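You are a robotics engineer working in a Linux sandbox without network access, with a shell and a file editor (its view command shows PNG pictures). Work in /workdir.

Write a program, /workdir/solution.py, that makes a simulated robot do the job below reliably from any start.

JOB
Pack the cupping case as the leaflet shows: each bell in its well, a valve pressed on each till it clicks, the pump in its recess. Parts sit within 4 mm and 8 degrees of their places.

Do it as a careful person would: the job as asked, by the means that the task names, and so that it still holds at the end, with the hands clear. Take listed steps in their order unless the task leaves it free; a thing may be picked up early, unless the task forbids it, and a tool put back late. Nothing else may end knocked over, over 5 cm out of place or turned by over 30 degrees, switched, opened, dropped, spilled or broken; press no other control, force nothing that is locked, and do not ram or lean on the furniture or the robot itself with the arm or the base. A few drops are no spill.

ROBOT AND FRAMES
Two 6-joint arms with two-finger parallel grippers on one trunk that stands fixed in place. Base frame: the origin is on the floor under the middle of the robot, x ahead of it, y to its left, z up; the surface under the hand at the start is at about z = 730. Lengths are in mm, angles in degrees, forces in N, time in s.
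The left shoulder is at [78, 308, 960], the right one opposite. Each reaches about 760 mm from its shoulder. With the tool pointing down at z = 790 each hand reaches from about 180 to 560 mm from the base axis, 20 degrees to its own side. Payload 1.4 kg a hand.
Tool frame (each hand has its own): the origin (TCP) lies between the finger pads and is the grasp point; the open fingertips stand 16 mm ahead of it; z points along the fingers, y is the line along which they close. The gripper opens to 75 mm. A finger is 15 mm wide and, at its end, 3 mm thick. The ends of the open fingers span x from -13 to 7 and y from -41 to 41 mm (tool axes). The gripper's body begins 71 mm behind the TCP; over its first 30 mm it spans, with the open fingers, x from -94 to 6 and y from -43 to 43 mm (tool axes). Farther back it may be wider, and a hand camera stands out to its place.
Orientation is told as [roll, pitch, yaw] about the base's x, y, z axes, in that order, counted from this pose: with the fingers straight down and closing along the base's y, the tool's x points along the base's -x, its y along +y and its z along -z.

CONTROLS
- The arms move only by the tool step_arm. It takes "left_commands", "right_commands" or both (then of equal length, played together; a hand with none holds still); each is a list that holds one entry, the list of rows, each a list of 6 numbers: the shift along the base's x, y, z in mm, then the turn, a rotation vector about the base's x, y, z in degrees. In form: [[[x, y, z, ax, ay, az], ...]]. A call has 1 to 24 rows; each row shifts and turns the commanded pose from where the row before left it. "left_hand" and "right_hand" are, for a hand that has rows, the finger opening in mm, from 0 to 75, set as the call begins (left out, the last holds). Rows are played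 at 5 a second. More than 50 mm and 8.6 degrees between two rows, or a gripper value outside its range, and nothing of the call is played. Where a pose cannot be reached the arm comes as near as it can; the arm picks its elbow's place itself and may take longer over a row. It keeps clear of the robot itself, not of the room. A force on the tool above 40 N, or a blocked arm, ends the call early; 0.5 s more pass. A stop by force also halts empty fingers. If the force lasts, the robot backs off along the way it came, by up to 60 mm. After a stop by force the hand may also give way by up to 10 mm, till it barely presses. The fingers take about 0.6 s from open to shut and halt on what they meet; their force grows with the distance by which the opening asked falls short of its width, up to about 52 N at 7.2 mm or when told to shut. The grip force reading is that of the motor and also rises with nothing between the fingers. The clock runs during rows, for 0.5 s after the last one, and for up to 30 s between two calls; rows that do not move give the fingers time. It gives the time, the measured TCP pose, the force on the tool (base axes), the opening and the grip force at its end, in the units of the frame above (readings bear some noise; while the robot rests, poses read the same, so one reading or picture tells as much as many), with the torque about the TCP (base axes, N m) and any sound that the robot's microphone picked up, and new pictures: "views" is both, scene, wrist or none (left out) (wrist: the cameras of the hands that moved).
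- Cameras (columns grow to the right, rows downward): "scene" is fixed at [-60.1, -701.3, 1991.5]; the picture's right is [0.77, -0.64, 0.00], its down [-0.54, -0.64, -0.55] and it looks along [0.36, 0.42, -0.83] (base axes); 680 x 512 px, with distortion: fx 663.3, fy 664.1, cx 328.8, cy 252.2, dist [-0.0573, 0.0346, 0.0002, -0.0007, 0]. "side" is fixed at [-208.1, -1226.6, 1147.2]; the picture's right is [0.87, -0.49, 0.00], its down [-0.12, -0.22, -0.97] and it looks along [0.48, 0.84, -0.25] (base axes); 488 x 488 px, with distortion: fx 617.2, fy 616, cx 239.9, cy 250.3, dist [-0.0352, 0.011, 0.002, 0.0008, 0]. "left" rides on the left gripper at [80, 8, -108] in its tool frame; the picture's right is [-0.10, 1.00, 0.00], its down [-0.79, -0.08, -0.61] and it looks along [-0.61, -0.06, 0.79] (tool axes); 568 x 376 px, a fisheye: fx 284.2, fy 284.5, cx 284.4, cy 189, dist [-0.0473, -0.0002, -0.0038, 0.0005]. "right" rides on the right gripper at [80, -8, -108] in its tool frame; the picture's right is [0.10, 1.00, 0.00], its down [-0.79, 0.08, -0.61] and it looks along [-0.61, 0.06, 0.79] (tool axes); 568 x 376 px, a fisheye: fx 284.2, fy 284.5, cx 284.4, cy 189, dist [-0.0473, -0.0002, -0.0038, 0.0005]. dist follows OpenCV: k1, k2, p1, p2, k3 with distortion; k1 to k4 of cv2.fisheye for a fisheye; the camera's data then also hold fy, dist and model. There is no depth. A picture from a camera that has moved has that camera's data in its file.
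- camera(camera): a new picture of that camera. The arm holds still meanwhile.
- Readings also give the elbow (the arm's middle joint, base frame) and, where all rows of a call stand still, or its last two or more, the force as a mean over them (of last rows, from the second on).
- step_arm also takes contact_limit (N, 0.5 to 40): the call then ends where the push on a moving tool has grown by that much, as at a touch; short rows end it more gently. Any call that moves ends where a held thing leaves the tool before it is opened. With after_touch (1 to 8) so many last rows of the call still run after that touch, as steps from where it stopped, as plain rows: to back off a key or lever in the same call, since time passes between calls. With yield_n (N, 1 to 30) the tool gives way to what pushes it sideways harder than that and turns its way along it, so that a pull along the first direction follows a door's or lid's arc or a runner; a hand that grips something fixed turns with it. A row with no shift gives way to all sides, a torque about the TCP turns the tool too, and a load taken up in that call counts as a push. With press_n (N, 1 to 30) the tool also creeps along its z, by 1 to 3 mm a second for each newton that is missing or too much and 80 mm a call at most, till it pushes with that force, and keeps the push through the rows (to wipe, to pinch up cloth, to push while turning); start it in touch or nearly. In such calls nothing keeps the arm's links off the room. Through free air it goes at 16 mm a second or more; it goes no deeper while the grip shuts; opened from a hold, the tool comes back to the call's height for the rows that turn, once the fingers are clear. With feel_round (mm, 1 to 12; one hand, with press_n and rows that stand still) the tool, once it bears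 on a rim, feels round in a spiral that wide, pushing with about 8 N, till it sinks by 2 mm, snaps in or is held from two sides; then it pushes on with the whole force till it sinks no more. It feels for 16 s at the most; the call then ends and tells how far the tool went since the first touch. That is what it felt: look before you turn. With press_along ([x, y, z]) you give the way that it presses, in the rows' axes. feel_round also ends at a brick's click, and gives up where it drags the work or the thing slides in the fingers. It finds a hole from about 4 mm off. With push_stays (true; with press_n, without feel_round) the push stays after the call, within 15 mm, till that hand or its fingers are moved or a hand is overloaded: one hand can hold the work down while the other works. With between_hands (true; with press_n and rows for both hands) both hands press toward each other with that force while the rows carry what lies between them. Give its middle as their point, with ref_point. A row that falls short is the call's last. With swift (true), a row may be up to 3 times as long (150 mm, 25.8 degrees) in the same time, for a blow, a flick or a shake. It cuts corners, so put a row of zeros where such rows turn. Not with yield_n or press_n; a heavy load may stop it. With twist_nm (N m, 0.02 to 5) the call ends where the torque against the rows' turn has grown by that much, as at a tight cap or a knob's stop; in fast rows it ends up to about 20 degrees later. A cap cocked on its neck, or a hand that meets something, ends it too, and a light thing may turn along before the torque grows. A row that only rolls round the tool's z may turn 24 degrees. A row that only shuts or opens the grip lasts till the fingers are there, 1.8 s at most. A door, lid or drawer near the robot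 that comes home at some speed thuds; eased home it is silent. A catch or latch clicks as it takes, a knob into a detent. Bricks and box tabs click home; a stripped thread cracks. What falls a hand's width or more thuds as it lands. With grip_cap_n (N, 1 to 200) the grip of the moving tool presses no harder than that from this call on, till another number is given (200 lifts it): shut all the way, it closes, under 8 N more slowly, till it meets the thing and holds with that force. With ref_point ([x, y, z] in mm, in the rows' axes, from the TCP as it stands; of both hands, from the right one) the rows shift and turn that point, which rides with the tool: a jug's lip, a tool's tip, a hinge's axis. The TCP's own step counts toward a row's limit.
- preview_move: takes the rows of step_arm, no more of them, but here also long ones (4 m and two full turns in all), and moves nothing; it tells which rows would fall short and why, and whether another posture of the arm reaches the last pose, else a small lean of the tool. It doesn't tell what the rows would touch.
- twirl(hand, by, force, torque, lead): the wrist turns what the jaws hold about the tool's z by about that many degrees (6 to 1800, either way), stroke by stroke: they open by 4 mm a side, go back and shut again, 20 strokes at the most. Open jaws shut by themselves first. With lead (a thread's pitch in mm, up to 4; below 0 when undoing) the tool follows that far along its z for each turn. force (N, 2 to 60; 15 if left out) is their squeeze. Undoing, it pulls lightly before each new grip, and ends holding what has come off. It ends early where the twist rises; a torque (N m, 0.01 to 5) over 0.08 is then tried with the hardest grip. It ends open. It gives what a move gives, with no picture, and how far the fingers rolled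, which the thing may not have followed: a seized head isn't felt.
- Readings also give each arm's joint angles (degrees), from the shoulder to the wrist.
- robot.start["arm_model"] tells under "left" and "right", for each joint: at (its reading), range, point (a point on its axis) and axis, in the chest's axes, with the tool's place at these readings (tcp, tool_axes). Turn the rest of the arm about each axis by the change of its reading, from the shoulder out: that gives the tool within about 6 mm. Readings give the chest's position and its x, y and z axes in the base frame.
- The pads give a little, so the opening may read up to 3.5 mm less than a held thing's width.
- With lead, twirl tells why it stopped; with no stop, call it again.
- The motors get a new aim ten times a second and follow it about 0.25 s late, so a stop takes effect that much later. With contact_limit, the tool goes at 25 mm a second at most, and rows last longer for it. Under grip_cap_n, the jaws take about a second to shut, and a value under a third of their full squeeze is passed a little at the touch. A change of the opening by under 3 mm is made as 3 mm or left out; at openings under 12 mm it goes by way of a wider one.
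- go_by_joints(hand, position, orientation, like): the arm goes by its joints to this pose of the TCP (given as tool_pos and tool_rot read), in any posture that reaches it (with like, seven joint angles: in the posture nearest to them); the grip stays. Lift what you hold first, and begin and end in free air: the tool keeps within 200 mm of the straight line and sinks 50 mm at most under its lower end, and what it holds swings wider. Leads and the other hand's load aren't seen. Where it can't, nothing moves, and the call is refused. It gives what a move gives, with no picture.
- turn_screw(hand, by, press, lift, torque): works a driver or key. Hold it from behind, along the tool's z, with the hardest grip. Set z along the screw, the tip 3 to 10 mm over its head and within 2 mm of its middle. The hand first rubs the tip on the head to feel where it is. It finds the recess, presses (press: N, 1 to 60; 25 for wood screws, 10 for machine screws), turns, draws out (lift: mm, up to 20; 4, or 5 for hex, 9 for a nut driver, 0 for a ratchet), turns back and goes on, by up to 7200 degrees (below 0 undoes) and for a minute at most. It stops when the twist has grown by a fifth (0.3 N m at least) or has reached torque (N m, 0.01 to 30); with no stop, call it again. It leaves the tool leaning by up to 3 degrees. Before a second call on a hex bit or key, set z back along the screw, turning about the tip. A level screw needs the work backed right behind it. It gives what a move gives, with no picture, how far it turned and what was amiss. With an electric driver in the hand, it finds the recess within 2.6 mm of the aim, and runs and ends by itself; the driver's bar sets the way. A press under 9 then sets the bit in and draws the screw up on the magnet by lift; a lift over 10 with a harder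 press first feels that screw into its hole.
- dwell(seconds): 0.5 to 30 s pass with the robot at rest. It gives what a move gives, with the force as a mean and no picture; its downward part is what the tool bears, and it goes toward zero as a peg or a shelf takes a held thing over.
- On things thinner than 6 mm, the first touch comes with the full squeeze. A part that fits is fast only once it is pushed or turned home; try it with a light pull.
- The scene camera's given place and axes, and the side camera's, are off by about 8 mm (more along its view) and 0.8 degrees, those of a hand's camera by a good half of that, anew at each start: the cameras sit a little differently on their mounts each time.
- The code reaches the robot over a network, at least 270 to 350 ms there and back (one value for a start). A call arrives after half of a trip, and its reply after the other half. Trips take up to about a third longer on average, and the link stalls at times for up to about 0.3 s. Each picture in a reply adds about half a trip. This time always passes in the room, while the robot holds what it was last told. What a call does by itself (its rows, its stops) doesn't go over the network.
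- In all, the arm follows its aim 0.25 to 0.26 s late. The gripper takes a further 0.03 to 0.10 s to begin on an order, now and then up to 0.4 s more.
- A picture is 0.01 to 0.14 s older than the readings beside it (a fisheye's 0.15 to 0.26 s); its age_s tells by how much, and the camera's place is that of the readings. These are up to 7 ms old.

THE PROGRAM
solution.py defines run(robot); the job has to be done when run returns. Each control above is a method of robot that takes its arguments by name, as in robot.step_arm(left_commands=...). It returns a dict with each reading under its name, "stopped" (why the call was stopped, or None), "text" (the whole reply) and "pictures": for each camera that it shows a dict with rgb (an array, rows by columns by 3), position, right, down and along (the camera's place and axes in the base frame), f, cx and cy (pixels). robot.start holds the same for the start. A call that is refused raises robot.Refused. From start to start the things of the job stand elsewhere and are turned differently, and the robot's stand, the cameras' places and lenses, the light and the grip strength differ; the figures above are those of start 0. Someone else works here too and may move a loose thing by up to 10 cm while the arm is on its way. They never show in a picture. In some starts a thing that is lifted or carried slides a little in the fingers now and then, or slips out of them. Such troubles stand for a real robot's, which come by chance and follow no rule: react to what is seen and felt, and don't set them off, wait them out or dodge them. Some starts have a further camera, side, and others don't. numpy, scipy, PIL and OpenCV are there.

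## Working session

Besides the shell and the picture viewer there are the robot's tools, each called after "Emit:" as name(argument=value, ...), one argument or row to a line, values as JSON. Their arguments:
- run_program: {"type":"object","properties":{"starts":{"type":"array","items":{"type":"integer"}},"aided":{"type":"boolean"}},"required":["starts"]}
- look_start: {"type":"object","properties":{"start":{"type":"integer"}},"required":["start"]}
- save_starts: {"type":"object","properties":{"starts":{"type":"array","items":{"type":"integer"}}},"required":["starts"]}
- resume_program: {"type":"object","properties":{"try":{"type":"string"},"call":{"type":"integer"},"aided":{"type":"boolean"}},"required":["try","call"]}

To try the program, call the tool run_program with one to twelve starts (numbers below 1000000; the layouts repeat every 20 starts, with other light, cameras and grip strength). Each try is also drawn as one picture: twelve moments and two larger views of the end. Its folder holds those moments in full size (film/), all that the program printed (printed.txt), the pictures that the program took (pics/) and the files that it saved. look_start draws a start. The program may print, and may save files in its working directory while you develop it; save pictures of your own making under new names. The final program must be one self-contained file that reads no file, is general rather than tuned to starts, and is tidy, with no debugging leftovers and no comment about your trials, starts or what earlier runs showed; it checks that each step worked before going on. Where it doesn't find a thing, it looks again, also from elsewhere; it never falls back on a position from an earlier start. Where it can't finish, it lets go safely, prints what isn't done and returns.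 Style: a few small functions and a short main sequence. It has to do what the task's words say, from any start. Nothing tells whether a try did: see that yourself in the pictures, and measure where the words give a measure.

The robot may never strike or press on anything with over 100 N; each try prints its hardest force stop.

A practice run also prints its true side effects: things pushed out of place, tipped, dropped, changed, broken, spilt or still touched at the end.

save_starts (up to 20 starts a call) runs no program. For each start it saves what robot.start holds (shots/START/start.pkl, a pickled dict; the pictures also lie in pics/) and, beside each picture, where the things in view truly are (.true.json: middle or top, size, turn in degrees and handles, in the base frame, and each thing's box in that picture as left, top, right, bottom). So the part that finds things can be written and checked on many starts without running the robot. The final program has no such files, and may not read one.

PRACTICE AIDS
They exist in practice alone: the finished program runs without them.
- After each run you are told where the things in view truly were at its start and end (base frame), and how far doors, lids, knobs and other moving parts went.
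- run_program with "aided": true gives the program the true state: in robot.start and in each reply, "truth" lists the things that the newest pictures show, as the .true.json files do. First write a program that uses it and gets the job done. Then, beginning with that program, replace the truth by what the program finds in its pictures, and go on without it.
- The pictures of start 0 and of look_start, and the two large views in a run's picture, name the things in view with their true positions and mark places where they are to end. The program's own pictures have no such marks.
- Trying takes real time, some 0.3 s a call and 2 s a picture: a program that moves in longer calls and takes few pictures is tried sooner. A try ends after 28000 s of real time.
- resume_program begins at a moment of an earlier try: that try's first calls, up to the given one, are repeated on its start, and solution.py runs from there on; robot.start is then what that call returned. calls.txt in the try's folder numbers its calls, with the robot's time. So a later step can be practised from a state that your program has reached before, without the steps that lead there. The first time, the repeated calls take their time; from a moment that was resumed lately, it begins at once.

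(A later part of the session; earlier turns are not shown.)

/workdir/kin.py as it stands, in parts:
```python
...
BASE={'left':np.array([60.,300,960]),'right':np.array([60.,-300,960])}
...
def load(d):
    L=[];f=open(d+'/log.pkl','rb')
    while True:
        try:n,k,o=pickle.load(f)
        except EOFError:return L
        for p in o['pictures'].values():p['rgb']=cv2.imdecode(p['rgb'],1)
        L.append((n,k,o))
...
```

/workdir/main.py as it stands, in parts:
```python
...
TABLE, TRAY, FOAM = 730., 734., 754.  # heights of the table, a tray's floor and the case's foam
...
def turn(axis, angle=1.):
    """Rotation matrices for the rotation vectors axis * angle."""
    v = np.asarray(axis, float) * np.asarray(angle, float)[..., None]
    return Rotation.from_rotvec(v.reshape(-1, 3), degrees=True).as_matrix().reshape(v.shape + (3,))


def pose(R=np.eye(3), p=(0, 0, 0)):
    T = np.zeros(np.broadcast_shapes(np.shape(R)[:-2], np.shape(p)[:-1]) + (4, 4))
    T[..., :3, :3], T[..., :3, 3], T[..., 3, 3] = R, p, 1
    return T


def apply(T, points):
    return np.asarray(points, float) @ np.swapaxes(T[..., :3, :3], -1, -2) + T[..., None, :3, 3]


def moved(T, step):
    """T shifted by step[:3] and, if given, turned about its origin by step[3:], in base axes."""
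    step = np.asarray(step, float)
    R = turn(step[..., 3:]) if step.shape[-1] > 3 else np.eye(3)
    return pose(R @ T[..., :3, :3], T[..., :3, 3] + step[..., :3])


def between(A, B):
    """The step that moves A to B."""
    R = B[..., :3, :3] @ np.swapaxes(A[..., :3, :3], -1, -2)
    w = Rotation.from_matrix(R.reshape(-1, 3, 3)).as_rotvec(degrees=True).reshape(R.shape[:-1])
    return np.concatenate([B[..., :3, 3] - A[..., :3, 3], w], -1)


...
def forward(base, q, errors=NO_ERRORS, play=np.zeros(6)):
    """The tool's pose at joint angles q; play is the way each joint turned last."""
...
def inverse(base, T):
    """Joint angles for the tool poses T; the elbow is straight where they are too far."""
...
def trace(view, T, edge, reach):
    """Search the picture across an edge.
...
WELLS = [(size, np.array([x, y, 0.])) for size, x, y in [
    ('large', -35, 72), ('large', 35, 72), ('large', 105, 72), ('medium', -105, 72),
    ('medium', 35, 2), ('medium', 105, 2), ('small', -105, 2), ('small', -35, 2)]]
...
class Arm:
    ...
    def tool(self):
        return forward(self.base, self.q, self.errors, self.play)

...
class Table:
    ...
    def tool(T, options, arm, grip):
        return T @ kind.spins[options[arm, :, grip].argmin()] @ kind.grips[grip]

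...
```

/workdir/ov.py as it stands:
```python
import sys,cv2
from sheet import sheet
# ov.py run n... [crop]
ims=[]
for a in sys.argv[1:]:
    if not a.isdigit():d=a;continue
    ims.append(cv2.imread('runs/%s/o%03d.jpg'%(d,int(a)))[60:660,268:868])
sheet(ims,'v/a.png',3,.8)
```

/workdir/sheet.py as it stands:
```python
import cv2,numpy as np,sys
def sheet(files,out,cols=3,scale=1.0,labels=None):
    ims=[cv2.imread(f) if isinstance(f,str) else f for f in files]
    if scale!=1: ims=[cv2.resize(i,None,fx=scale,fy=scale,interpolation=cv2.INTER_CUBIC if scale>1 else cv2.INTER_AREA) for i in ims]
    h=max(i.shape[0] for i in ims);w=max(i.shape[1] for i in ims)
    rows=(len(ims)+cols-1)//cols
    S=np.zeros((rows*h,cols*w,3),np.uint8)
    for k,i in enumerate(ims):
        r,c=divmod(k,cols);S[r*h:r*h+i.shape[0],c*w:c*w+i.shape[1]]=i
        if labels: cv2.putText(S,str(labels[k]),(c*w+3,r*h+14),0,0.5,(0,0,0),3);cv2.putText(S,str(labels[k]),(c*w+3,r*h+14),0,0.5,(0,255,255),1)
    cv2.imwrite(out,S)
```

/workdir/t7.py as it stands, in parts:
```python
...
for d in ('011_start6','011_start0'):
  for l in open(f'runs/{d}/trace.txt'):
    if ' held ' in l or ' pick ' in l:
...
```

```bash
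cd /workdir; grep -h -E "lined| in |felt|seated" runs/012_start6/trace.txt | cut -c1-110 | head -26; awk '/pick valve/{f=1} f' runs/012_start6/trace.txt | cut -c1-170 | head -70
```

```text
#70   lined [-0.3 -0.8 -0.3  0.1  0.2 -0.3] 
#71   in [ 0.7 -0.8  9.7] F[0.7, 0.5, 0.9] 
#72   seated [ 0.7 -0.8  3.2] F[0.1, -0.4, 2.4] 
#87   lined [-0.2 -0.2  0.6 -0.3 -0.3 -0. ] 
#88   in [ 0.4 -0.5  8.7] F[0.2, 0.1, -0.2] 
#89   seated [-0.1  0.   1.5] F[-2.4, 0.2, 1.6] 
#108   lined [-1.7  0.3 -3.6  0.1  0.4 -0.5] 
#109   in [-0.1  0.   9.2] F[0.4, 0.1, -0.4] 
#110   seated [ 0.  -0.2  2.4] F[-1.7, 1.0, 1.6] 
#129   lined [ 2.4 -0.9  5.1 -0.3 -0.5 -0.3] 
#130   in [ 4.2 -1.4 21.5] F[2.3, -1.0, 3.3] 
#132   felt [ 5.8 -3.  19.7] F[0.7, 2.2, 7.2] the left tool went since the first touch: [1.2, -0.9, -1.2]
#133   seated [ 5.1 -2.5 17.9] F[-7.0, 3.9, 14.7] 
#151   lined [ 0.4  0.1  0.9 -0.  -0.2 -0.1] 
#152   in [ 1.1 -1.5 10.2] F[0.2, 0.8, 0.2] 
#153   seated [ 1.3 -1.7  0.4] F[0.0, -0.2, 1.0] 
#170   lined [-0.4  0.1 -1.2 -0.2 -0.2 -0.6] 
#171   in [ 0.3  0.3 10.5] F[-5.4, 4.2, 1.5] 
#172   seated [ 0.6 -0.4  2.4] F[-5.5, 2.7, 3.6] 
#189   lined [ 0.2 -0.3 -0.1 -0.5 -0.4 -0.2] 
#190   in [ 2.2 -0.5 11.4] F[-1.4, 0.0, 1.5] 
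#191   seated [ 1.9 -0.1 -0.1] F[-0.4, 0.1, 0.9] 
#210   lined [ 0.8 -0.5  1.  -0.   0.1  0.5] 
#211   in [ 2.  -1.6 12.1] F[0.3, -0.4, 0.4] 
#212   seated [ 2.4 -1.7  0.1] F[0.7, 0.2, 1.9] 
#249   lined [-1.7 -0.  -1.5  0.  -0.   0.6] 
#217 pick valve right 13 58 0.72 [-3.5  1.7  0.6  7. ] [o026]
#223   at [ 1.6 -1.6 -0.7  0.2 -0.3 -1. ] 
#224   shut 16.0 [ 1.6 -1.4 -0.6  0.2 -0.5 -0.7] F[-0.1, -0.1, 1.1] 
#228   held 47 0.89 [ 1.5  0.  -0.8 -0.  -0.2  0.1] [o027]
#231   down [0.1 0.2 1. ] 1.14 F[0.0, -2.0, 1.1] 
#236 pick valve left 2 68 0.99 [ 4.3  5.8  0.3 -0.3] [o028]
#239   at [ 0.2  0.8  0.3  0.4  0.3 -0.8] 
#240   shut 16.0 [-0.4 -0.1 -0.2  0.1  0.  -0.8] F[-3.0, 2.1, 2.5] 
#243   held 32 0.82 [-0.3 -0.   1.3 -0.  -0.   0. ] [o029]
#243   case 23 0.82 [-0.8 -1.1  0.2 -0.   0.   0.5] [0.6 0.5 0.8] [o030]
#243   host 40 0.45 [ 0.2 -0.4  0.  -0.   0.1 -0. ] [o031]
#249   lined [-1.7 -0.  -1.5  0.  -0.   0.6] 
#250   press 0 [-1.7  0.1  9.6  0.3  0.1] F[-0.3, 0.0, -0.6] 
#251   press 1 [-1.2 -0.4  9.3  0.2  0.1] F[-1.0, 0.1, 1.2] 
#252   press 2 [-0.1 -0.7  9.3 -0.2  0.2] F[0.0, 0.5, 0.5] 
#253   press 3 [ 0.2 -1.   7.7 -0.2  0.2] F[6.4, -1.4, 1.0] 
#254   press 4 [-0.1 -0.2  3.1 -0.2  0.2] F[1.7, -1.1, 0.2] 
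#255   press 5 [-0.5 -0.2  0.5 -0.3  0.2] F[-0.5, -0.4, 2.6] 
#256   press 6 [-0.3 -0.2  0.2 -0.3  0.2] F[0.4, -0.2, 2.7] 
#257   press 7 [ 0.3 -0.7  0.  -0.6  0.1] F[1.5, 0.4, 5.5] 
#258   press 8 [ 0.6 -0.6 -0.1 -0.7  0.1] F[-0.4, -0.8, 4.8] 
#259   press 9 [ 0.8 -1.2  0.1 -0.9  0.1] F[7.0, -1.7, 8.1] 
#260   press 10 [ 0.9 -1.2 -0.8 -0.9  0.1] F[4.8, -1.1, 10.5] 
#261   press 11 [ 1.2 -1.  -0.7 -1.   0.1] F[4.2, -1.5, 10.0] 
#262   press 12 [ 1.2 -1.  -1.  -1.   0.1] F[-2.2, 0.4, 11.2] 
#263   press 13 [ 1.1 -1.6 -1.3 -1.2  0.1] F[3.1, -1.4, 13.2] 
#264   eased [-3.   1.   0.7  0.3  0.2] F[-3.5, -0.4, -0.9] 
#266 SNAP 
#269 pick valve right 15 75 0.93 [ 0.9  0.  -0.1  1. ] [o032]
#274   at [ 2.   0.1 -0.5  0.2  0.8 -0.1] 
#275   shut 16.0 [ 1.   0.5 -1.4  0.2  0.8 -0. ] F[0.4, 0.1, -0.5] 
#278   held 44 0.83 [ 1.4  0.  -0.6 -0.  -0.2  0. ] [o033]
#280   down [0.1 0.2 1. ] 0.72 F[0.0, -0.9, 1.8] 
#285 pick valve left 3 68 0.99 [5.7 2.9 0.3 0.8] [o034]
#290   at [ 0.4  0.2 -0.2  0.2 -0.2 -0.4] 
#291   shut 15.7 [-0.  -0.7 -0.3  0.1 -0.1 -0.5] F[-0.8, -0.2, 0.9] 
#294   held 38 0.97 [ 0.3 -0.   1.5  0.1  0.  -0. ] [o035]
#294   case 22 0.85 [-1.7 -2.7  0.2 -0.   0.   0.2] [0.6 0.3 0.9] [o036]
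#294   host 35 0.4 [-0.4  0.3 -0.2 -0.2  0.2  0. ] [o037]
#300   lined [-0.4  0.   0.9  0.4  0.4 -0. ] 
#301   press 0 [ 0.5 -0.5 11.4  0.7  0.2] F[-3.0, 1.2, 0.2] 
#302   press 1 [-0.4 -0.6  8.1  0.8  0.2] F[-9.6, 5.3, -0.7] 
#303   press 2 [-0.3 -0.2  6.9  0.7  0.2] F[0.5, -0.5, 0.2] 
#304   press 3 [-0.2 -0.6  6.2  0.7  0.2] F[6.5, -3.3, 0.8] 
#305   press 4 [0.2 0.2 2.9 0.6 0.2] F[5.0, -1.6, 1.8] 
#306   press 5 [ 0.7 -0.1  0.4  0.6  0.2] F[-9.2, 5.4, 2.4] 
#307   press 6 [ 0.5 -0.5  0.5  0.5  0.2] F[2.3, -1.3, 3.1] 
#308   press 7 [ 0.9 -0.3  0.4  0.1  0.2] F[7.5, -2.7, 4.4] 
#309   press 8 [ 1.  -0.3 -0.   0.1  0.1] F[1.4, -1.5, 6.4] 
#310   press 9 [ 1.1 -0.7 -0.3 -0.   0.1] F[3.0, -1.1, 6.6] 
#311   press 10 [ 1.6 -0.6 -0.4 -0.1  0.1] F[1.8, -0.6, 8.0] 
#312   press 11 [ 2.  -0.8 -0.8 -0.2  0.1] F[1.2, -0.7, 9.0] 
#313   press 12 [ 2.3 -1.3 -0.7 -0.7  0.1] F[1.6, 0.8, 10.3] 
#314   press 13 [ 2.7 -1.4 -0.9 -1.   0.1] F[2.0, -1.2, 11.2] 
#315   eased [-1.1  0.5  5.9  0.5  0.1] F[-6.4, 2.8, -1.6] 
#317 SNAP 
#320 pick valve right 16 71 1.0 [-4.4  2.   0.  -2.9] [o038]
#325   at [ 0.9  0.7  0.   0.5 -0.8  0.9] 
#326   shut 16.1 [ 0.1  1.3 -0.1  0.6 -0.6  1.1] F[-1.4, 0.8, 1.6] 
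#329   held 25 1.0 [ 1.6  0.2 -2.   0.  -0.1  0. ] [o039]
#332   down [-0.   0.3  1. ] 0.64 F[-2.0, 1.0, 1.4] 
#336 pick valve right 3 70 0.97 [ 2.6 -0.4  0.2 -0.3] [o040]
#339   at [-0.3  0.2 -0.6 -0.1 -0.5  0.5] 
#340   shut 16.0 [ 0.1 -0.6 -0.6 -0.3 -0.8  0.3] F[2.4, -0.1, -0.6] 
#343   held 32 0.8 [-0.   0.1 -1.   0.   0.1 -0. ] [o041]
#343   case 51 0.81 [-2.8 -0.9 -0.1 -0.  -0.   0.7] [0.2 0.7 0.6] [o042]
#343   host 31 0.34 [ 1.2 -0.8  0.1  0.   0.1  0. ] [o043]
#349   lined [-0.4 -0.2 -1.8 -0.5  0.3  0.1] 
#350   press 0 [-0.4 -0.5  9.   0.1  0.6] F[0.0, 0.7, 0.4] 
#351   press 1 [-0.7 -0.7  6.1  0.1  0.6] F[3.2, 1.6, 0.7] 
```

```bash
cd /workdir; for d in runs/009* runs/012*; do echo -n "$(basename $d) $(stat -c %w $d/log.pkl | cut -c12-19)-$(stat -c %y $d/log.pkl | cut -c12-19); "; done; echo; cat > t8.py <<'E'
from dev import *
def cmds(d,h):
    L=kin.load('runs/'+d);C=kin.tool(L[0][2],h);out=[]
    for i,(n,k,o) in enumerate(L[1:],1):
        if h+'_commands' in k:
            R=np.array(k[h+'_commands'][0])
            for r in R:C=moved(C,r)
            M=kin.tool(o,h);out.append((i,R,inverse(kin.BASE[h],C),inverse(kin.BASE[h],M),C,M,o,k))
    return out
if __name__=='__main__':
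    P=None
    for i,R,qc,qm,C,M,o,k in cmds('012_start6','left'):
        if 113<=i<=130 or 243<=i<=256:print(i,len(R),'%.1f'%o['t'],R.sum(0)[:3].round(1),'got',(M[:3,3]-P[1][:3,3]).round(1),'dq',(qm-P[0]).round(2),'lag',(qc-qm).round(2))
        P=qm,M
E
python3 t8.py
```

```text
009_start0 00:00:38-00:02:50; 009_start1 00:00:13-00:02:21; 009_start10 00:00:13-00:02:17; 009_start11 00:00:38-00:02:46; 009_start12 00:00:38-00:02:46; 009_start3 00:00:13-00:02:18; 009_start4 00:00:13-00:02:22; 009_start6 00:00:36-00:02:51; 009_start7 00:01:05-00:03:19; 009_start9 00:01:04-00:03:19; 012_start0 00:20:52-00:25:43; 012_start6 00:20:52-00:36:41; 012_start9 00:20:50-00:28:01; 
113 19 220.0 [-235.   407.2   13.6] got [-228.9  407.3   25.1] dq [ 58.97 -56.55  86.28 -17.81   7.63  18.19] lag [-0.01  0.03  0.36  0.33  0.21  0.4 ]
114 1 221.1 [0. 0. 0.] got [-0.1 -0.1  0. ] dq [-0.01 -0.03  0.03 -0.01  0.    0.01] lag [-0.    0.06  0.33  0.34  0.21  0.39]
115 3 223.3 [ 68.   62.2 -11.4] got [ 62.7  61.1 -12.4] dq [  3.85  19.44 -23.4    5.97  -0.3   -3.13] lag [-0.23  0.48 -0.65  0.38  0.06  0.14]
116 1 224.3 [0. 0. 0.] got [ 1.1  0.5 -0.3] dq [-0.02  0.35 -0.45  0.2   0.    0.02] lag [-0.2   0.13 -0.2   0.17  0.06  0.11]
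117 1 225.7 [  4.1   0.9 -17. ] got [  6.3   2.1 -14.5] dq [-0.13  1.94  0.56 -3.43 -0.04  0.83] lag [-0.13  0.11  0.51 -0.3   0.06  0.5 ]
118 2 226.9 [ -2.4  -1.7 -29.6] got [ -2.8  -2.  -29.7] dq [-0.03  2.86  3.28 -6.14  0.01  0.13] lag [-0.13  0.24  0.31 -0.26  0.04  0.4 ]
119 1 228.0 [  0.5   0.3 -14.9] got [ -0.4  -0.1 -14.4] dq [ 0.02  1.9   0.8  -2.61 -0.   -0.02] lag [-0.15  0.39  0.17 -0.38  0.03  0.42]
120 2 230.1 [0. 0. 0.] got [-1.4 -0.9 -1.4] dq [ 0.03  0.05  0.34 -0.21  0.03  0.37] lag [-0.18  0.34 -0.18 -0.18  0.01  0.05]
121 4 231.8 [-0.  -0.1 59.7] got [-1.6 -1.  55.3] dq [ 0.   -6.58 -4.06 11.14 -0.01 -0.  ] lag [-0.2  -0.18 -0.53  0.26  0.04  0.07]
122 13 235.3 [ 159.  -264.3    5.8] got [ 159.8 -261.1    9.8] dq [-42.86  26.15 -47.81  21.93  -4.06 -27.36] lag [-0.3   0.21 -0.19 -0.48  0.04 -0.03]
123 1 236.4 [0. 0. 0.] got [0.1 0.1 0.2] dq [ 0.01  0.02 -0.08  0.06 -0.   -0.01] lag [-0.32  0.19 -0.11 -0.54  0.04 -0.02]
124 2 238.0 [ -2.2  -2.5 -30.8] got [  0.5  -1.8 -29.1] dq [-0.2   0.86  5.02 -6.56  0.    0.04] lag [-0.5   0.3   0.12 -0.34  0.23  0.31]
125 1 239.1 [ -3.5  -0.5 -14. ] got [ -2.8  -1.9 -15.7] dq [-0.32  0.39  2.94 -3.39  0.1   0.13] lag [-0.32  0.    0.31 -0.19  0.14  0.33]
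126 1 240.1 [-0.7  1.4  1.6] got [-1.5  0.8 -1.6] dq [ 0.09  0.    0.4  -0.12 -0.1  -0.1 ] lag [-0.26 -0.39  0.27 -0.03  0.22  0.28]
127 1 241.2 [1.  0.8 3.3] got [-0.4  0.3  0.2] dq [ 0.02 -0.03  0.03  0.09  0.05  0.08] lag [-0.16 -0.38 -0.49  0.65  0.16  0.09]
128 1 242.3 [1.5 0.5 3.2] got [-0.5  0.2  3.8] dq [ 0.03 -0.01 -0.84  1.21 -0.05 -0.04] lag [-0.09 -0.23 -0.67  0.32  0.19  0.04]
129 1 243.4 [ 2.7  0.3 -0.3] got [ 4.7 -0.1  4.6] dq [ 0.1   0.14 -1.42  0.61 -0.   -0.07] lag [-0.1   0.37 -0.6   0.31  0.19  0.01]
130 5 245.2 [  0.   -0.1 -16. ] got [ 1.3 -0.3 -7.9] dq [-0.    0.69  0.53 -1.44  0.    0.02] lag [-0.1   0.9   0.3  -0.9   0.18  0.01]
243 1 450.3 [0. 0. 0.] got [ 0.2 -0.2  0.5] dq [-0.02 -0.06 -0.01 -0.03 -0.02 -0.08] lag [  2.27   5.34 -15.91  10.51  -0.17  -1.38]
244 2 451.8 [ -3.   -0.9 -38.5] got [ -1.7   0.1 -37. ] dq [-0.01  0.59  7.42 -8.23 -0.01  0.4 ] lag [  2.15   3.35 -11.97   8.99  -0.29  -1.61]
245 1 453.0 [ -1.9  -1.  -13.9] got [ -1.4  -1.7 -13. ] dq [-0.24  0.55  2.02 -2.58  0.07  0.33] lag [  2.22   2.62 -10.49   8.24  -0.32  -1.79]
246 1 454.0 [-0.5  0.6 -0.9] got [-0.4  0.2 -2.2] dq [ 0.01  0.13  0.27 -0.3   0.02  0.09] lag [  2.27   2.3  -10.2    8.18  -0.36  -1.92]
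247 1 455.1 [-0.1  0.4  1.3] got [-0.1 -0.1  0.1] dq [-0.01  0.09 -0.19  0.2   0.    0.01] lag [  2.33   2.11 -10.11   8.19  -0.37  -1.98]
248 1 456.2 [0.2 0.4 1.4] got [-0.2  0.3 -0.1] dq [ 0.03 -0.07  0.16 -0.09  0.02  0.07] lag [  2.36   2.17 -10.57   8.58  -0.4   -2.11]
249 1 457.3 [0.3 0.2 1.4] got [-1.2  0.   0. ] dq [-0.05  0.04 -0.08  0.34 -0.01 -0.05] lag [  2.44   2.16 -10.87   8.59  -0.4   -2.09]
250 1 458.4 [ 0.  0. -2.] got [0.  0.1 0.1] dq [ 0.01 -0.02  0.01  0.    0.02  0.09] lag [  2.43   2.24 -10.55   8.18  -0.41  -2.18]
251 1 459.5 [ 0.  0. -2.] got [ 0.5 -0.4 -0.3] dq [-0.03  0.07 -0.05 -0.12  0.01  0.03] lag [  2.45   2.24 -10.16   7.9   -0.42  -2.2 ]
252 1 460.6 [ 0.  0. -2.] got [ 0.9 -0.1 -0.1] dq [ 0.06 -0.09  0.21 -0.41 -0.11 -0.05] lag [  2.4    2.41 -10.04   7.92  -0.31  -2.15]
253 1 461.6 [ 0.  0. -2.] got [ 0.3 -0.4 -1.6] dq [-0.03  0.22 -0.02 -0.19  0.01  0.03] lag [ 2.43  2.27 -9.7   7.71 -0.32 -2.18]
254 1 462.7 [ 0.  0. -4.] got [-0.3  1.  -4.6] dq [ 0.1   0.16  0.79 -0.95 -0.   -0.  ] lag [ 2.33  2.27 -9.87  7.88 -0.32 -2.18]
255 1 463.7 [ 0.  0. -4.] got [-0.4  0.  -2.7] dq [-0.02 -0.01  0.67 -0.75  0.    0.01] lag [ 2.34  2.46 -9.94  7.87 -0.33 -2.19]
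256 1 464.8 [ 0.  0. -4.] got [ 0.3  0.  -0.2] dq [ 0.01  0.09 -0.12  0.03 -0.   -0.01] lag [ 2.33  2.56 -9.26  7.08 -0.32 -2.18]
```

```bash
cd /workdir; cat > t9.py <<'E'
from dev import *
def seq(d,h):
    L=kin.load('runs/'+d);B=kin.BASE[h];M0=kin.tool(L[0][2],h);out=[];contact=0
    for i,(n,k,o) in enumerate(L[1:],1):
        if h+'_commands' in k:
            R=np.array(k[h+'_commands'][0]);C=[M0]
            for r in R:C.append(moved(C[-1],r))
            qc=inverse(B,np.array(C));M=kin.tool(o,h)
            bad='press_n' in k or o['stopped'] or abs(o[h+'_ft_force'][2])>2.2
            contact=3 if bad else contact-1
            out.append((np.diff(qc,axis=0),inverse(B,M)-qc[0],contact>0,qc[0]));M0=M
    return out
def resid(S,d):
    lag=np.zeros(6);E=[]
    for dc,dq,bad,q in S:
        l=lag.copy()
        for r in dc:l=np.clip(l+r,-d,d)
        pred=lag+dc.sum(0)-l
        if not bad and 0<abs(dc).sum(0).max()<8:E.append((dq-pred,dc.sum(0),q))
        lag=l if abs(dc).sum(0).max()>8 or bad else np.clip(lag+dc.sum(0)-dq,-1.5*d,1.5*d)
    return np.array(E)
for d,h in (('012_start6','left'),('012_start9','left'),('011_start0','right'),('012_start6','right')):
    S=seq(d,h);ds=np.arange(0,.9,.05);r=np.array([np.sqrt((resid(S,np.full(6,x))[:,0]**2).mean(0)) for x in ds])
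    best=ds[r.argmin(0)];E=resid(S,best)
    e=between(forward(kin.BASE[h],E[:,2]),forward(kin.BASE[h],E[:,2]+E[:,0]))[:,:3]
    print(d,h,len(E),'d',best,'rms',r.min(0),'at0',r[0],'xyz',e.std(0),np.median(abs(e),0))
E
python3 t9.py; cut -c1-190 runs/012_start0/trace.txt | tail -24
```

```text
012_start6 left 100 d [0.25 0.35 0.2  0.2  0.1  0.2 ] rms [0.1  0.22 0.36 0.26 0.08 0.12] at0 [0.13 0.28 0.42 0.31 0.09 0.15] xyz [0.98 0.81 1.47] [0.67 0.53 0.67]
012_start9 left 65 d [0.   0.5  0.3  0.25 0.15 0.15] rms [0.09 0.26 0.35 0.26 0.06 0.11] at0 [0.09 0.48 0.44 0.34 0.11 0.15] xyz [0.88 0.82 1.77] [0.65 0.46 0.86]
011_start0 right 28 d [0.1  0.   0.1  0.15 0.15 0.05] rms [0.1  0.3  0.52 0.37 0.09 0.12] at0 [0.11 0.3  0.54 0.41 0.16 0.12] xyz [1.14 0.74 1.69] [0.79 0.54 0.9 ]
012_start6 right 27 d [0.15 0.6  0.2  0.4  0.3  0.2 ] rms [0.09 0.19 0.35 0.28 0.12 0.11] at0 [0.1  0.31 0.43 0.43 0.17 0.18] xyz [1.25 0.61 1.29] [0.92 0.4  0.9 ]
#54 SNAP 
#56 pick large bell right 2 170 0.85 [-0.4 -0.2  2.4 -1.2] [o001]
#61   at [-0.1 -0.1 -0.7  0.3  0.2  0.3] 
#62   shut 52.2 [-0.2 -1.6 -2.6  0.1  0.1  0.3] F[1.8, 3.0, 0.4] 
#65   held 127 0.69 [-2.8  0.  -1.4 -0.   0.1  0.1] [o002]
#65   case 145 1.0 [-0.4  1.1  0.3  0.1  0.1  0.2] [0.1 0.2 0.2] [o003]
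#71   lined [ 0.1 -0.   2.6 -0.1  0.2 -0.4] 
#72   in [ 4.   1.8 20.7] F[1.5, 1.0, 0.8] 
#74   felt [ 8.2  3.1 18. ] F[-0.1, -0.6, 9.8] the right tool went since the first touch: [2.9, 1.5, -1.3]
#75   seated [13.2  6.5 16.5] F[-7.6, -4.0, 10.5] 
#77 SNAP 
#79 pick large bell right 3 161 0.8 [-1.3  0.1  0.9 -0.7] [o004]
#84   at [ 0.7  1.  -0.7  0.2 -0.   0.4] 
#85   shut 52.2 [ 1.   1.6 -0.3  0.2 -0.   0.4] F[-0.1, 0.1, 0.0] 
#88   held 126 0.68 [ 1.   0.1 -1.1  0.   0.1 -0. ] [o005]
#88   case 164 0.96 [6.1 5.7 0.1 0.  0.1 0.4] [0.1 0.1 0.2] [o006]
#94   lined [ 1.2  0.1  1.9 -0.2  0.5 -0. ] 
#95   in [ 5.8  2.  20.7] F[-0.1, 0.0, 0.9] 
#97   felt [13.3  1.4 17.8] F[4.6, 2.0, 6.0] the right tool went since the first touch: [0.5, -1.5, -1.8]
#98   seated [17.2  1.6 16.7] F[-5.1, 0.2, 11.6] 
#100 SNAP 
#103 pick large bell left 9 7 0.03 [ 3.2 -0.6  0.2 -2.7] [o007]
```

```bash
cd /workdir; cat > t10.py <<'E'
from dev import *
import re
def rel(o,p):
    T=o['truth'];c=[t for t in T if 'case' in t['name']]
    if not c:return None
    c=c[0];K=pose(turn(Z,c['yaw']),[*c['centre'][:2],FOAM]);W=apply(K,[w for _,w in WELLS])
    B=[t for t in T if p in t['name']];b=max(B,key=lambda t:t['centre'][2])
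    w=min(W,key=lambda w:norm(w[:2]-b['centre'][:2]));return (b['centre']-w+[0,0,-13]).round(1),b['tilt'],c['centre'][:2]
for d in ('012_start0','012_start6'):
    L=kin.load('runs/'+d)
    for l in open(f'runs/{d}/trace.txt'):
        w=l.split();n=int(w[0][1:])
        if w[1] in('lined','in','felt') and n<215:print(l[:l.index(']')+1][:34],rel(L[n][2],'bell'))
E
python3 t10.py
```

```text
#71   lined [ 0.1 -0.   2.6 -0.1   (array([ 1., -0., 24.]), 0, [480.0, -100.0])
#72   in [ 4.   1.8 20.7] (array([ 4.,  2., 19.]), 1, [480.0, -100.0])
#74   felt [ 8.2  3.1 18. ] (array([ 6.,  2., 18.]), 4, [481.0, -99.0])
#94   lined [ 1.2  0.1  1.9 -0.2   (array([ 2.,  0., 24.]), 1, [487.0, -95.0])
#95   in [ 5.8  2.  20.7] (array([ 6.,  2., 19.]), 0, [487.0, -95.0])
#97   felt [13.3  1.4 17.8] (array([ 5.4, -1.3, 17. ]), 8, [491.0, -94.0])
#70   lined [-0.3 -0.8 -0.3  0.1   (array([ 1.3, -1.5, 21. ]), 0, [446.0, 98.0])
#71   in [ 0.7 -0.8  9.7] (array([ 1.3, -1.5,  7. ]), 1, [446.0, 98.0])
#87   lined [-0.2 -0.2  0.6 -0.3 - (array([-0.2, -0.5, 23. ]), 1, [446.0, 98.0])
#88   in [ 0.4 -0.5  8.7] (array([ 0.8, -0.5,  7. ]), 1, [446.0, 98.0])
#108   lined [-1.7  0.3 -3.6  0.1  (array([-0.6,  0.4, 18. ]), 0, [446.0, 98.0])
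#109   in [-0.1  0.   9.2] (array([ 0.4, -0.6,  7. ]), 0, [446.0, 98.0])
#129   lined [ 2.4 -0.9  5.1 -0.3  (array([ 2.7, -1.4, 26. ]), 1, [446.0, 98.0])
#130   in [ 4.2 -1.4 21.5] (array([ 4.7, -2.4, 19. ]), 1, [446.0, 98.0])
#132   felt [ 5.8 -3.  19.7] (array([ 5.7, -2.4, 18. ]), 6, [446.0, 98.0])
#151   lined [ 0.4  0.1  0.9 -0.   (array([-0.2,  0.9, 24. ]), 1, [444.0, 96.0])
#152   in [ 1.1 -1.5 10.2] (array([ 0.8, -0.1, 10. ]), 1, [444.0, 96.0])
#170   lined [-0.4  0.1 -1.2 -0.2  (array([ 0.3, -0.1, 20. ]), 0, [444.0, 96.0])
#171   in [ 0.3  0.3 10.5] (array([ 0.3, -0.1,  8. ]), 0, [444.0, 96.0])
#189   lined [ 0.2 -0.3 -0.1 -0.5  (array([-1.3, -1. , 24. ]), 1, [444.0, 96.0])
#190   in [ 2.2 -0.5 11.4] (array([-0.3, -1. , 12. ]), 1, [444.0, 96.0])
#210   lined [ 0.8 -0.5  1.  -0.   (array([ 0.2, -0. , 25. ]), 0, [444.0, 96.0])
#211   in [ 2.  -1.6 12.1] (array([ 1.2, -0. , 12. ]), 0, [444.0, 96.0])
```

```bash
cd /workdir; cat > t11.py <<'E'
from dev import *
R={}
for d in ('012_start6','012_start9','011_start0','012_start0'):
  L=kin.load('runs/'+d)
  for h in ('left','right'):
    M0=kin.tool(L[0][2],h);prev=None
    for n,k,o in L[1:]:
        if h+'_commands' not in k:continue
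        r=np.array(k[h+'_commands'][0]);M=kin.tool(o,h);got=M[:3,3]-M0[:3,3];c=r.sum(0)[:3]
        u=turn(Z,-np.degrees(np.arctan2(*(M[:3,3]-kin.BASE[h])[[1,0]])));e=u@(got-c)
        if prev is not None and 'press_n' not in k and norm(c[:2])<6 and c[2]<-1.5 and abs(o[h+'_ft_force'][2])<1.6 and abs(got[2])>.5*abs(c[2]):
            key=('down' if prev[2]<-1.5 and norm(prev[:2])<6 else 'other','big' if c[2]<-8 else 'small');R.setdefault(key,[]).append(e)
        if norm(c)>0:prev=got
        M0=M
for k,e in R.items():e=np.array(e);print(k,len(e),e.mean(0),e.std(0),np.percentile(abs(e),90,axis=0))
L=kin.load('runs/012_start6')
for n in (249,253,254,255,263,264,266,300,303,305,314,315,317,349,351,353,363,366):
    T=L[n][2]['truth'];v=[t for t in T if 'valve' in t['name'] and t['centre'][2]>780];B=[t for t in T if 'bell' in t['name']]
    print(n,[(np.subtract(t['centre'],min(B,key=lambda b:norm(np.subtract(b['centre'],t['centre'])))['centre']),t['tilt']) for t in v])
E
python3 t11.py; tail -17 runs/012_start6/trace.txt | cut -c1-100;  python3 ov.py 012_start6 27 29 31 37 41 43
```

```text
('down', 'big') 56 [0.22 0.09 0.58] [1.07 0.66 2.26] [1.74 1.   4.58]
('other', 'big') 50 [0.79 0.19 1.39] [1.23 0.89 2.52] [2.54 1.48 3.58]
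('down', 'small') 11 [ 0.02  0.03 -0.62] [1.01 0.41 1.27] [1.62 0.49 1.34]
('other', 'small') 7 [-0.54 -0.19 -2.13] [1.14 0.35 2.94] [2.04 0.58 6.46]
249 []
253 []
254 []
255 []
263 []
264 []
266 []
300 []
303 []
305 []
314 []
315 []
317 []
349 [(array([-1., -1., 44.]), 1)]
351 [(array([-1.,  0., 41.]), 1)]
353 [(array([ 0.,  0., 40.]), 1)]
363 [(array([ 1.,  0., 35.]), 0)]
366 [(array([ 0.,  0., 35.]), 0)]
#343   host 31 0.34 [ 1.2 -0.8  0.1  0.   0.1  0. ] [o043]
#349   lined [-0.4 -0.2 -1.8 -0.5  0.3  0.1] 
#350   press 0 [-0.4 -0.5  9.   0.1  0.6] F[0.0, 0.7, 0.4] 
#351   press 1 [-0.7 -0.7  6.1  0.1  0.6] F[3.2, 1.6, 0.7] 
#352   press 2 [-0.9 -0.6  5.3  0.1  0.6] F[1.4, 0.1, 1.3] 
#353   press 3 [-1.2 -0.7  4.4  0.1  0.6] F[1.8, -0.4, 1.2] 
#354   press 4 [-0.3 -0.4  3.1 -0.   0.4] F[1.2, 0.8, 1.2] 
#355   press 5 [ 0.  -0.4 -0.8 -0.1  0.3] F[-0.4, -0.6, 0.9] 
#356   press 6 [ 1.2  0.7 -0.8 -0.2 -0.1] F[-0.2, -1.1, 2.4] 
#357   press 7 [ 1.5  0.7 -1.3 -0.1 -0.2] F[1.0, 0.9, 5.3] 
#358   press 8 [ 1.7  1.  -1.6 -0.3 -0.3] F[1.7, 1.1, 5.9] 
#359   press 9 [ 1.8  0.9 -2.2 -0.3 -0.4] F[2.3, 1.7, 6.7] 
#360   press 10 [ 2.   0.9 -2.7 -0.2 -0.4] F[-2.1, -1.4, 9.7] 
#361   press 11 [ 2.   1.4 -3.2 -0.3 -0.5] F[-0.4, -0.5, 9.5] 
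#362   press 12 [ 2.2  1.6 -3.5 -0.4 -0.9] F[0.1, 0.9, 10.5] 
#363   press 13 [ 2.2  1.6 -4.1 -0.4 -0.9] F[-2.0, -1.1, 12.1] 
#364   eased [-3.3 -1.   0.3  0.4  0.3] F[-6.4, -4.3, -0.6] 
```

View /workdir/v/a.png

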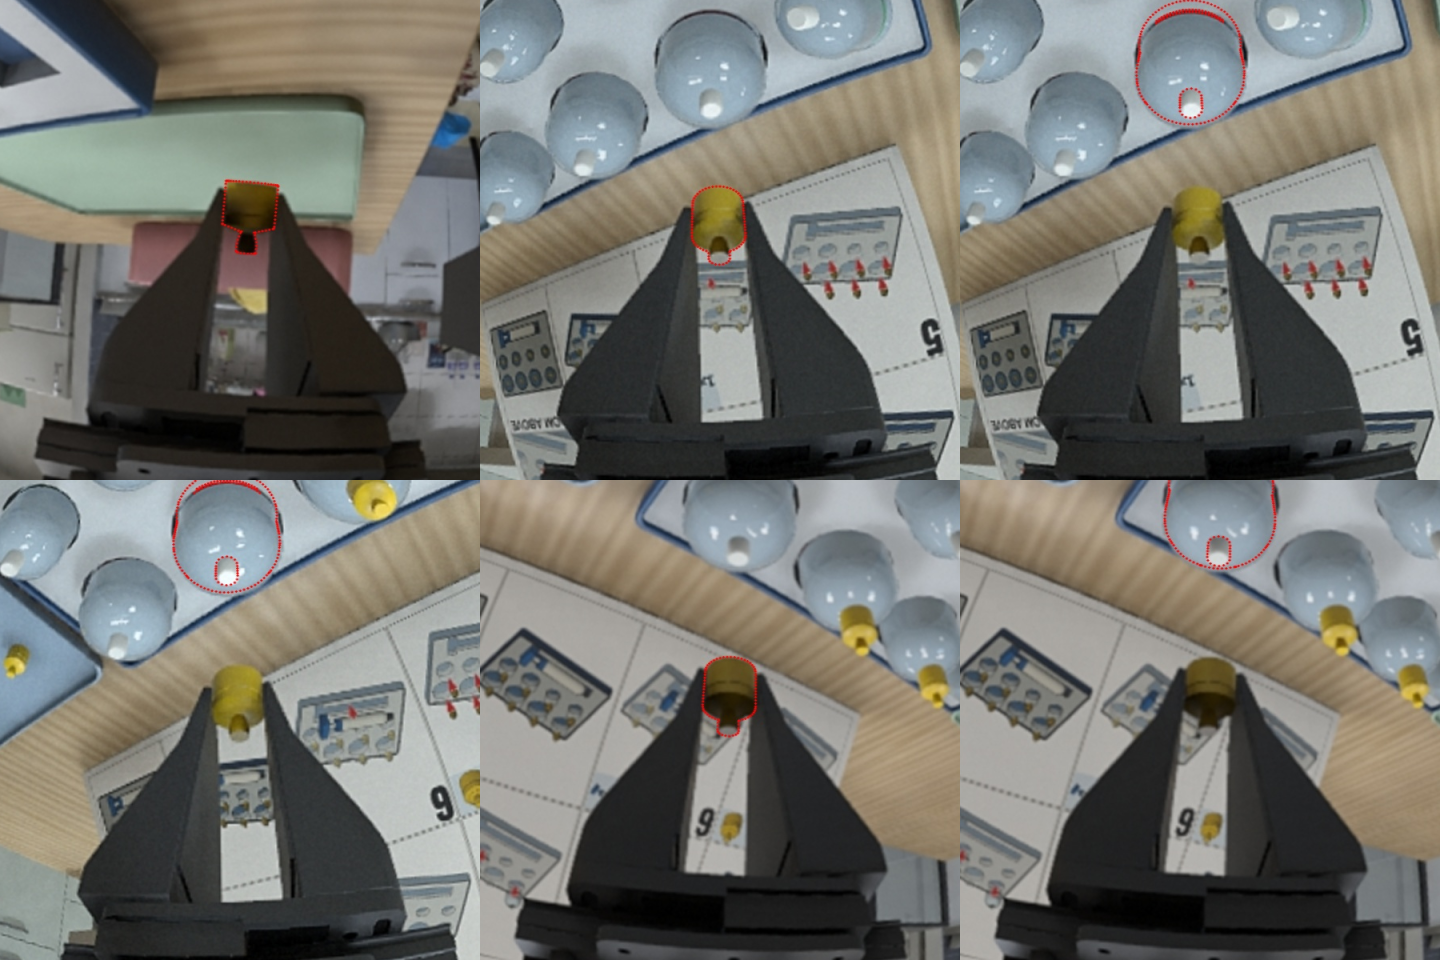

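```bash
cd /workdir; cat > t12.py <<'E'
from dev import *
def jac(B,q):
    T=forward(B,q);return between(T,forward(B,q+.01*np.eye(6))).T*100   # mm or deg per deg
L=kin.load('runs/012_start6');X_=[];Y_=[]
for h,a,b in (('left',249,264),('left',300,315),('right',349,364)):
    B=kin.BASE[h];C=kin.tool(L[a][2],h);x=[];y=[]
    for n,k,o in L[a+1:b+1]:
        for r in k[h+'_commands'][0]:C=moved(C,r)
        q=inverse(B,kin.tool(o,h));J=jac(B,q)
        tau=J[:3].T@o[h+'_ft_force']/1000*57.3+J[3:].T@o[h+'_ft_torque']
        x.append(inverse(B,C)-q);y.append(tau)
    x,y=np.array(x),np.array(y);print(q,'k',np.array([np.polyfit(x[:,i],y[:,i],1)[0] for i in range(6)]),'lag',x[-2],'tau',y[-2])
    print('  resid',np.array([np.std(y[:,i]-np.polyval(np.polyfit(x[:,i],y[:,i],1),x[:,i])) for i in range(6)]))
    print('  ',L[b-1][2][h+'_ft_force'],L[b-1][2][h+'_ft_torque'])
E
python3 t12.py
```

```text
[-18.46  51.78 -22.22 -41.39  -2.84   0.75] k [ 3.78 -1.88 -2.45  0.21 -0.5   0.25] lag [ 0.04  3.78  1.69 -4.27  0.06 -0.13] tau [-0.18 -6.54 -4.35 -0.91 -0.08 -0.02]
  resid [0.24 0.74 0.94 0.67 0.11 0.04]
   [3.1, -1.4, 13.2] [0.11, 0.02, -0.05]
[-25.9   60.94 -40.9  -31.84  -3.31  -1.96] k [-2.23 -1.91 -1.95  0.4   0.45  0.02] lag [-0.    3.69  0.8  -2.88 -0.07 -0.11] tau [-0.1  -5.85 -3.57 -0.69 -0.09  0.01]
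  resid [0.27 1.22 1.66 1.26 0.09 0.04]
   [2.0, -1.2, 11.2] [0.03, -0.01, -0.01]
[ 33.6   52.33 -23.36 -57.15   1.32  -2.2 ] k [ 2.39 -1.86 -1.72  0.16 -0.32 -0.07] lag [ 0.05  3.44  1.49 -3.51 -0.17  0.1 ] tau [ 0.11 -5.79 -2.88 -0.1  -0.01  0.01]
  resid [0.25 0.91 0.58 0.61 0.07 0.04]
   [-2.0, -1.1, 12.1] [-0.28, 0.22, -0.01]
```

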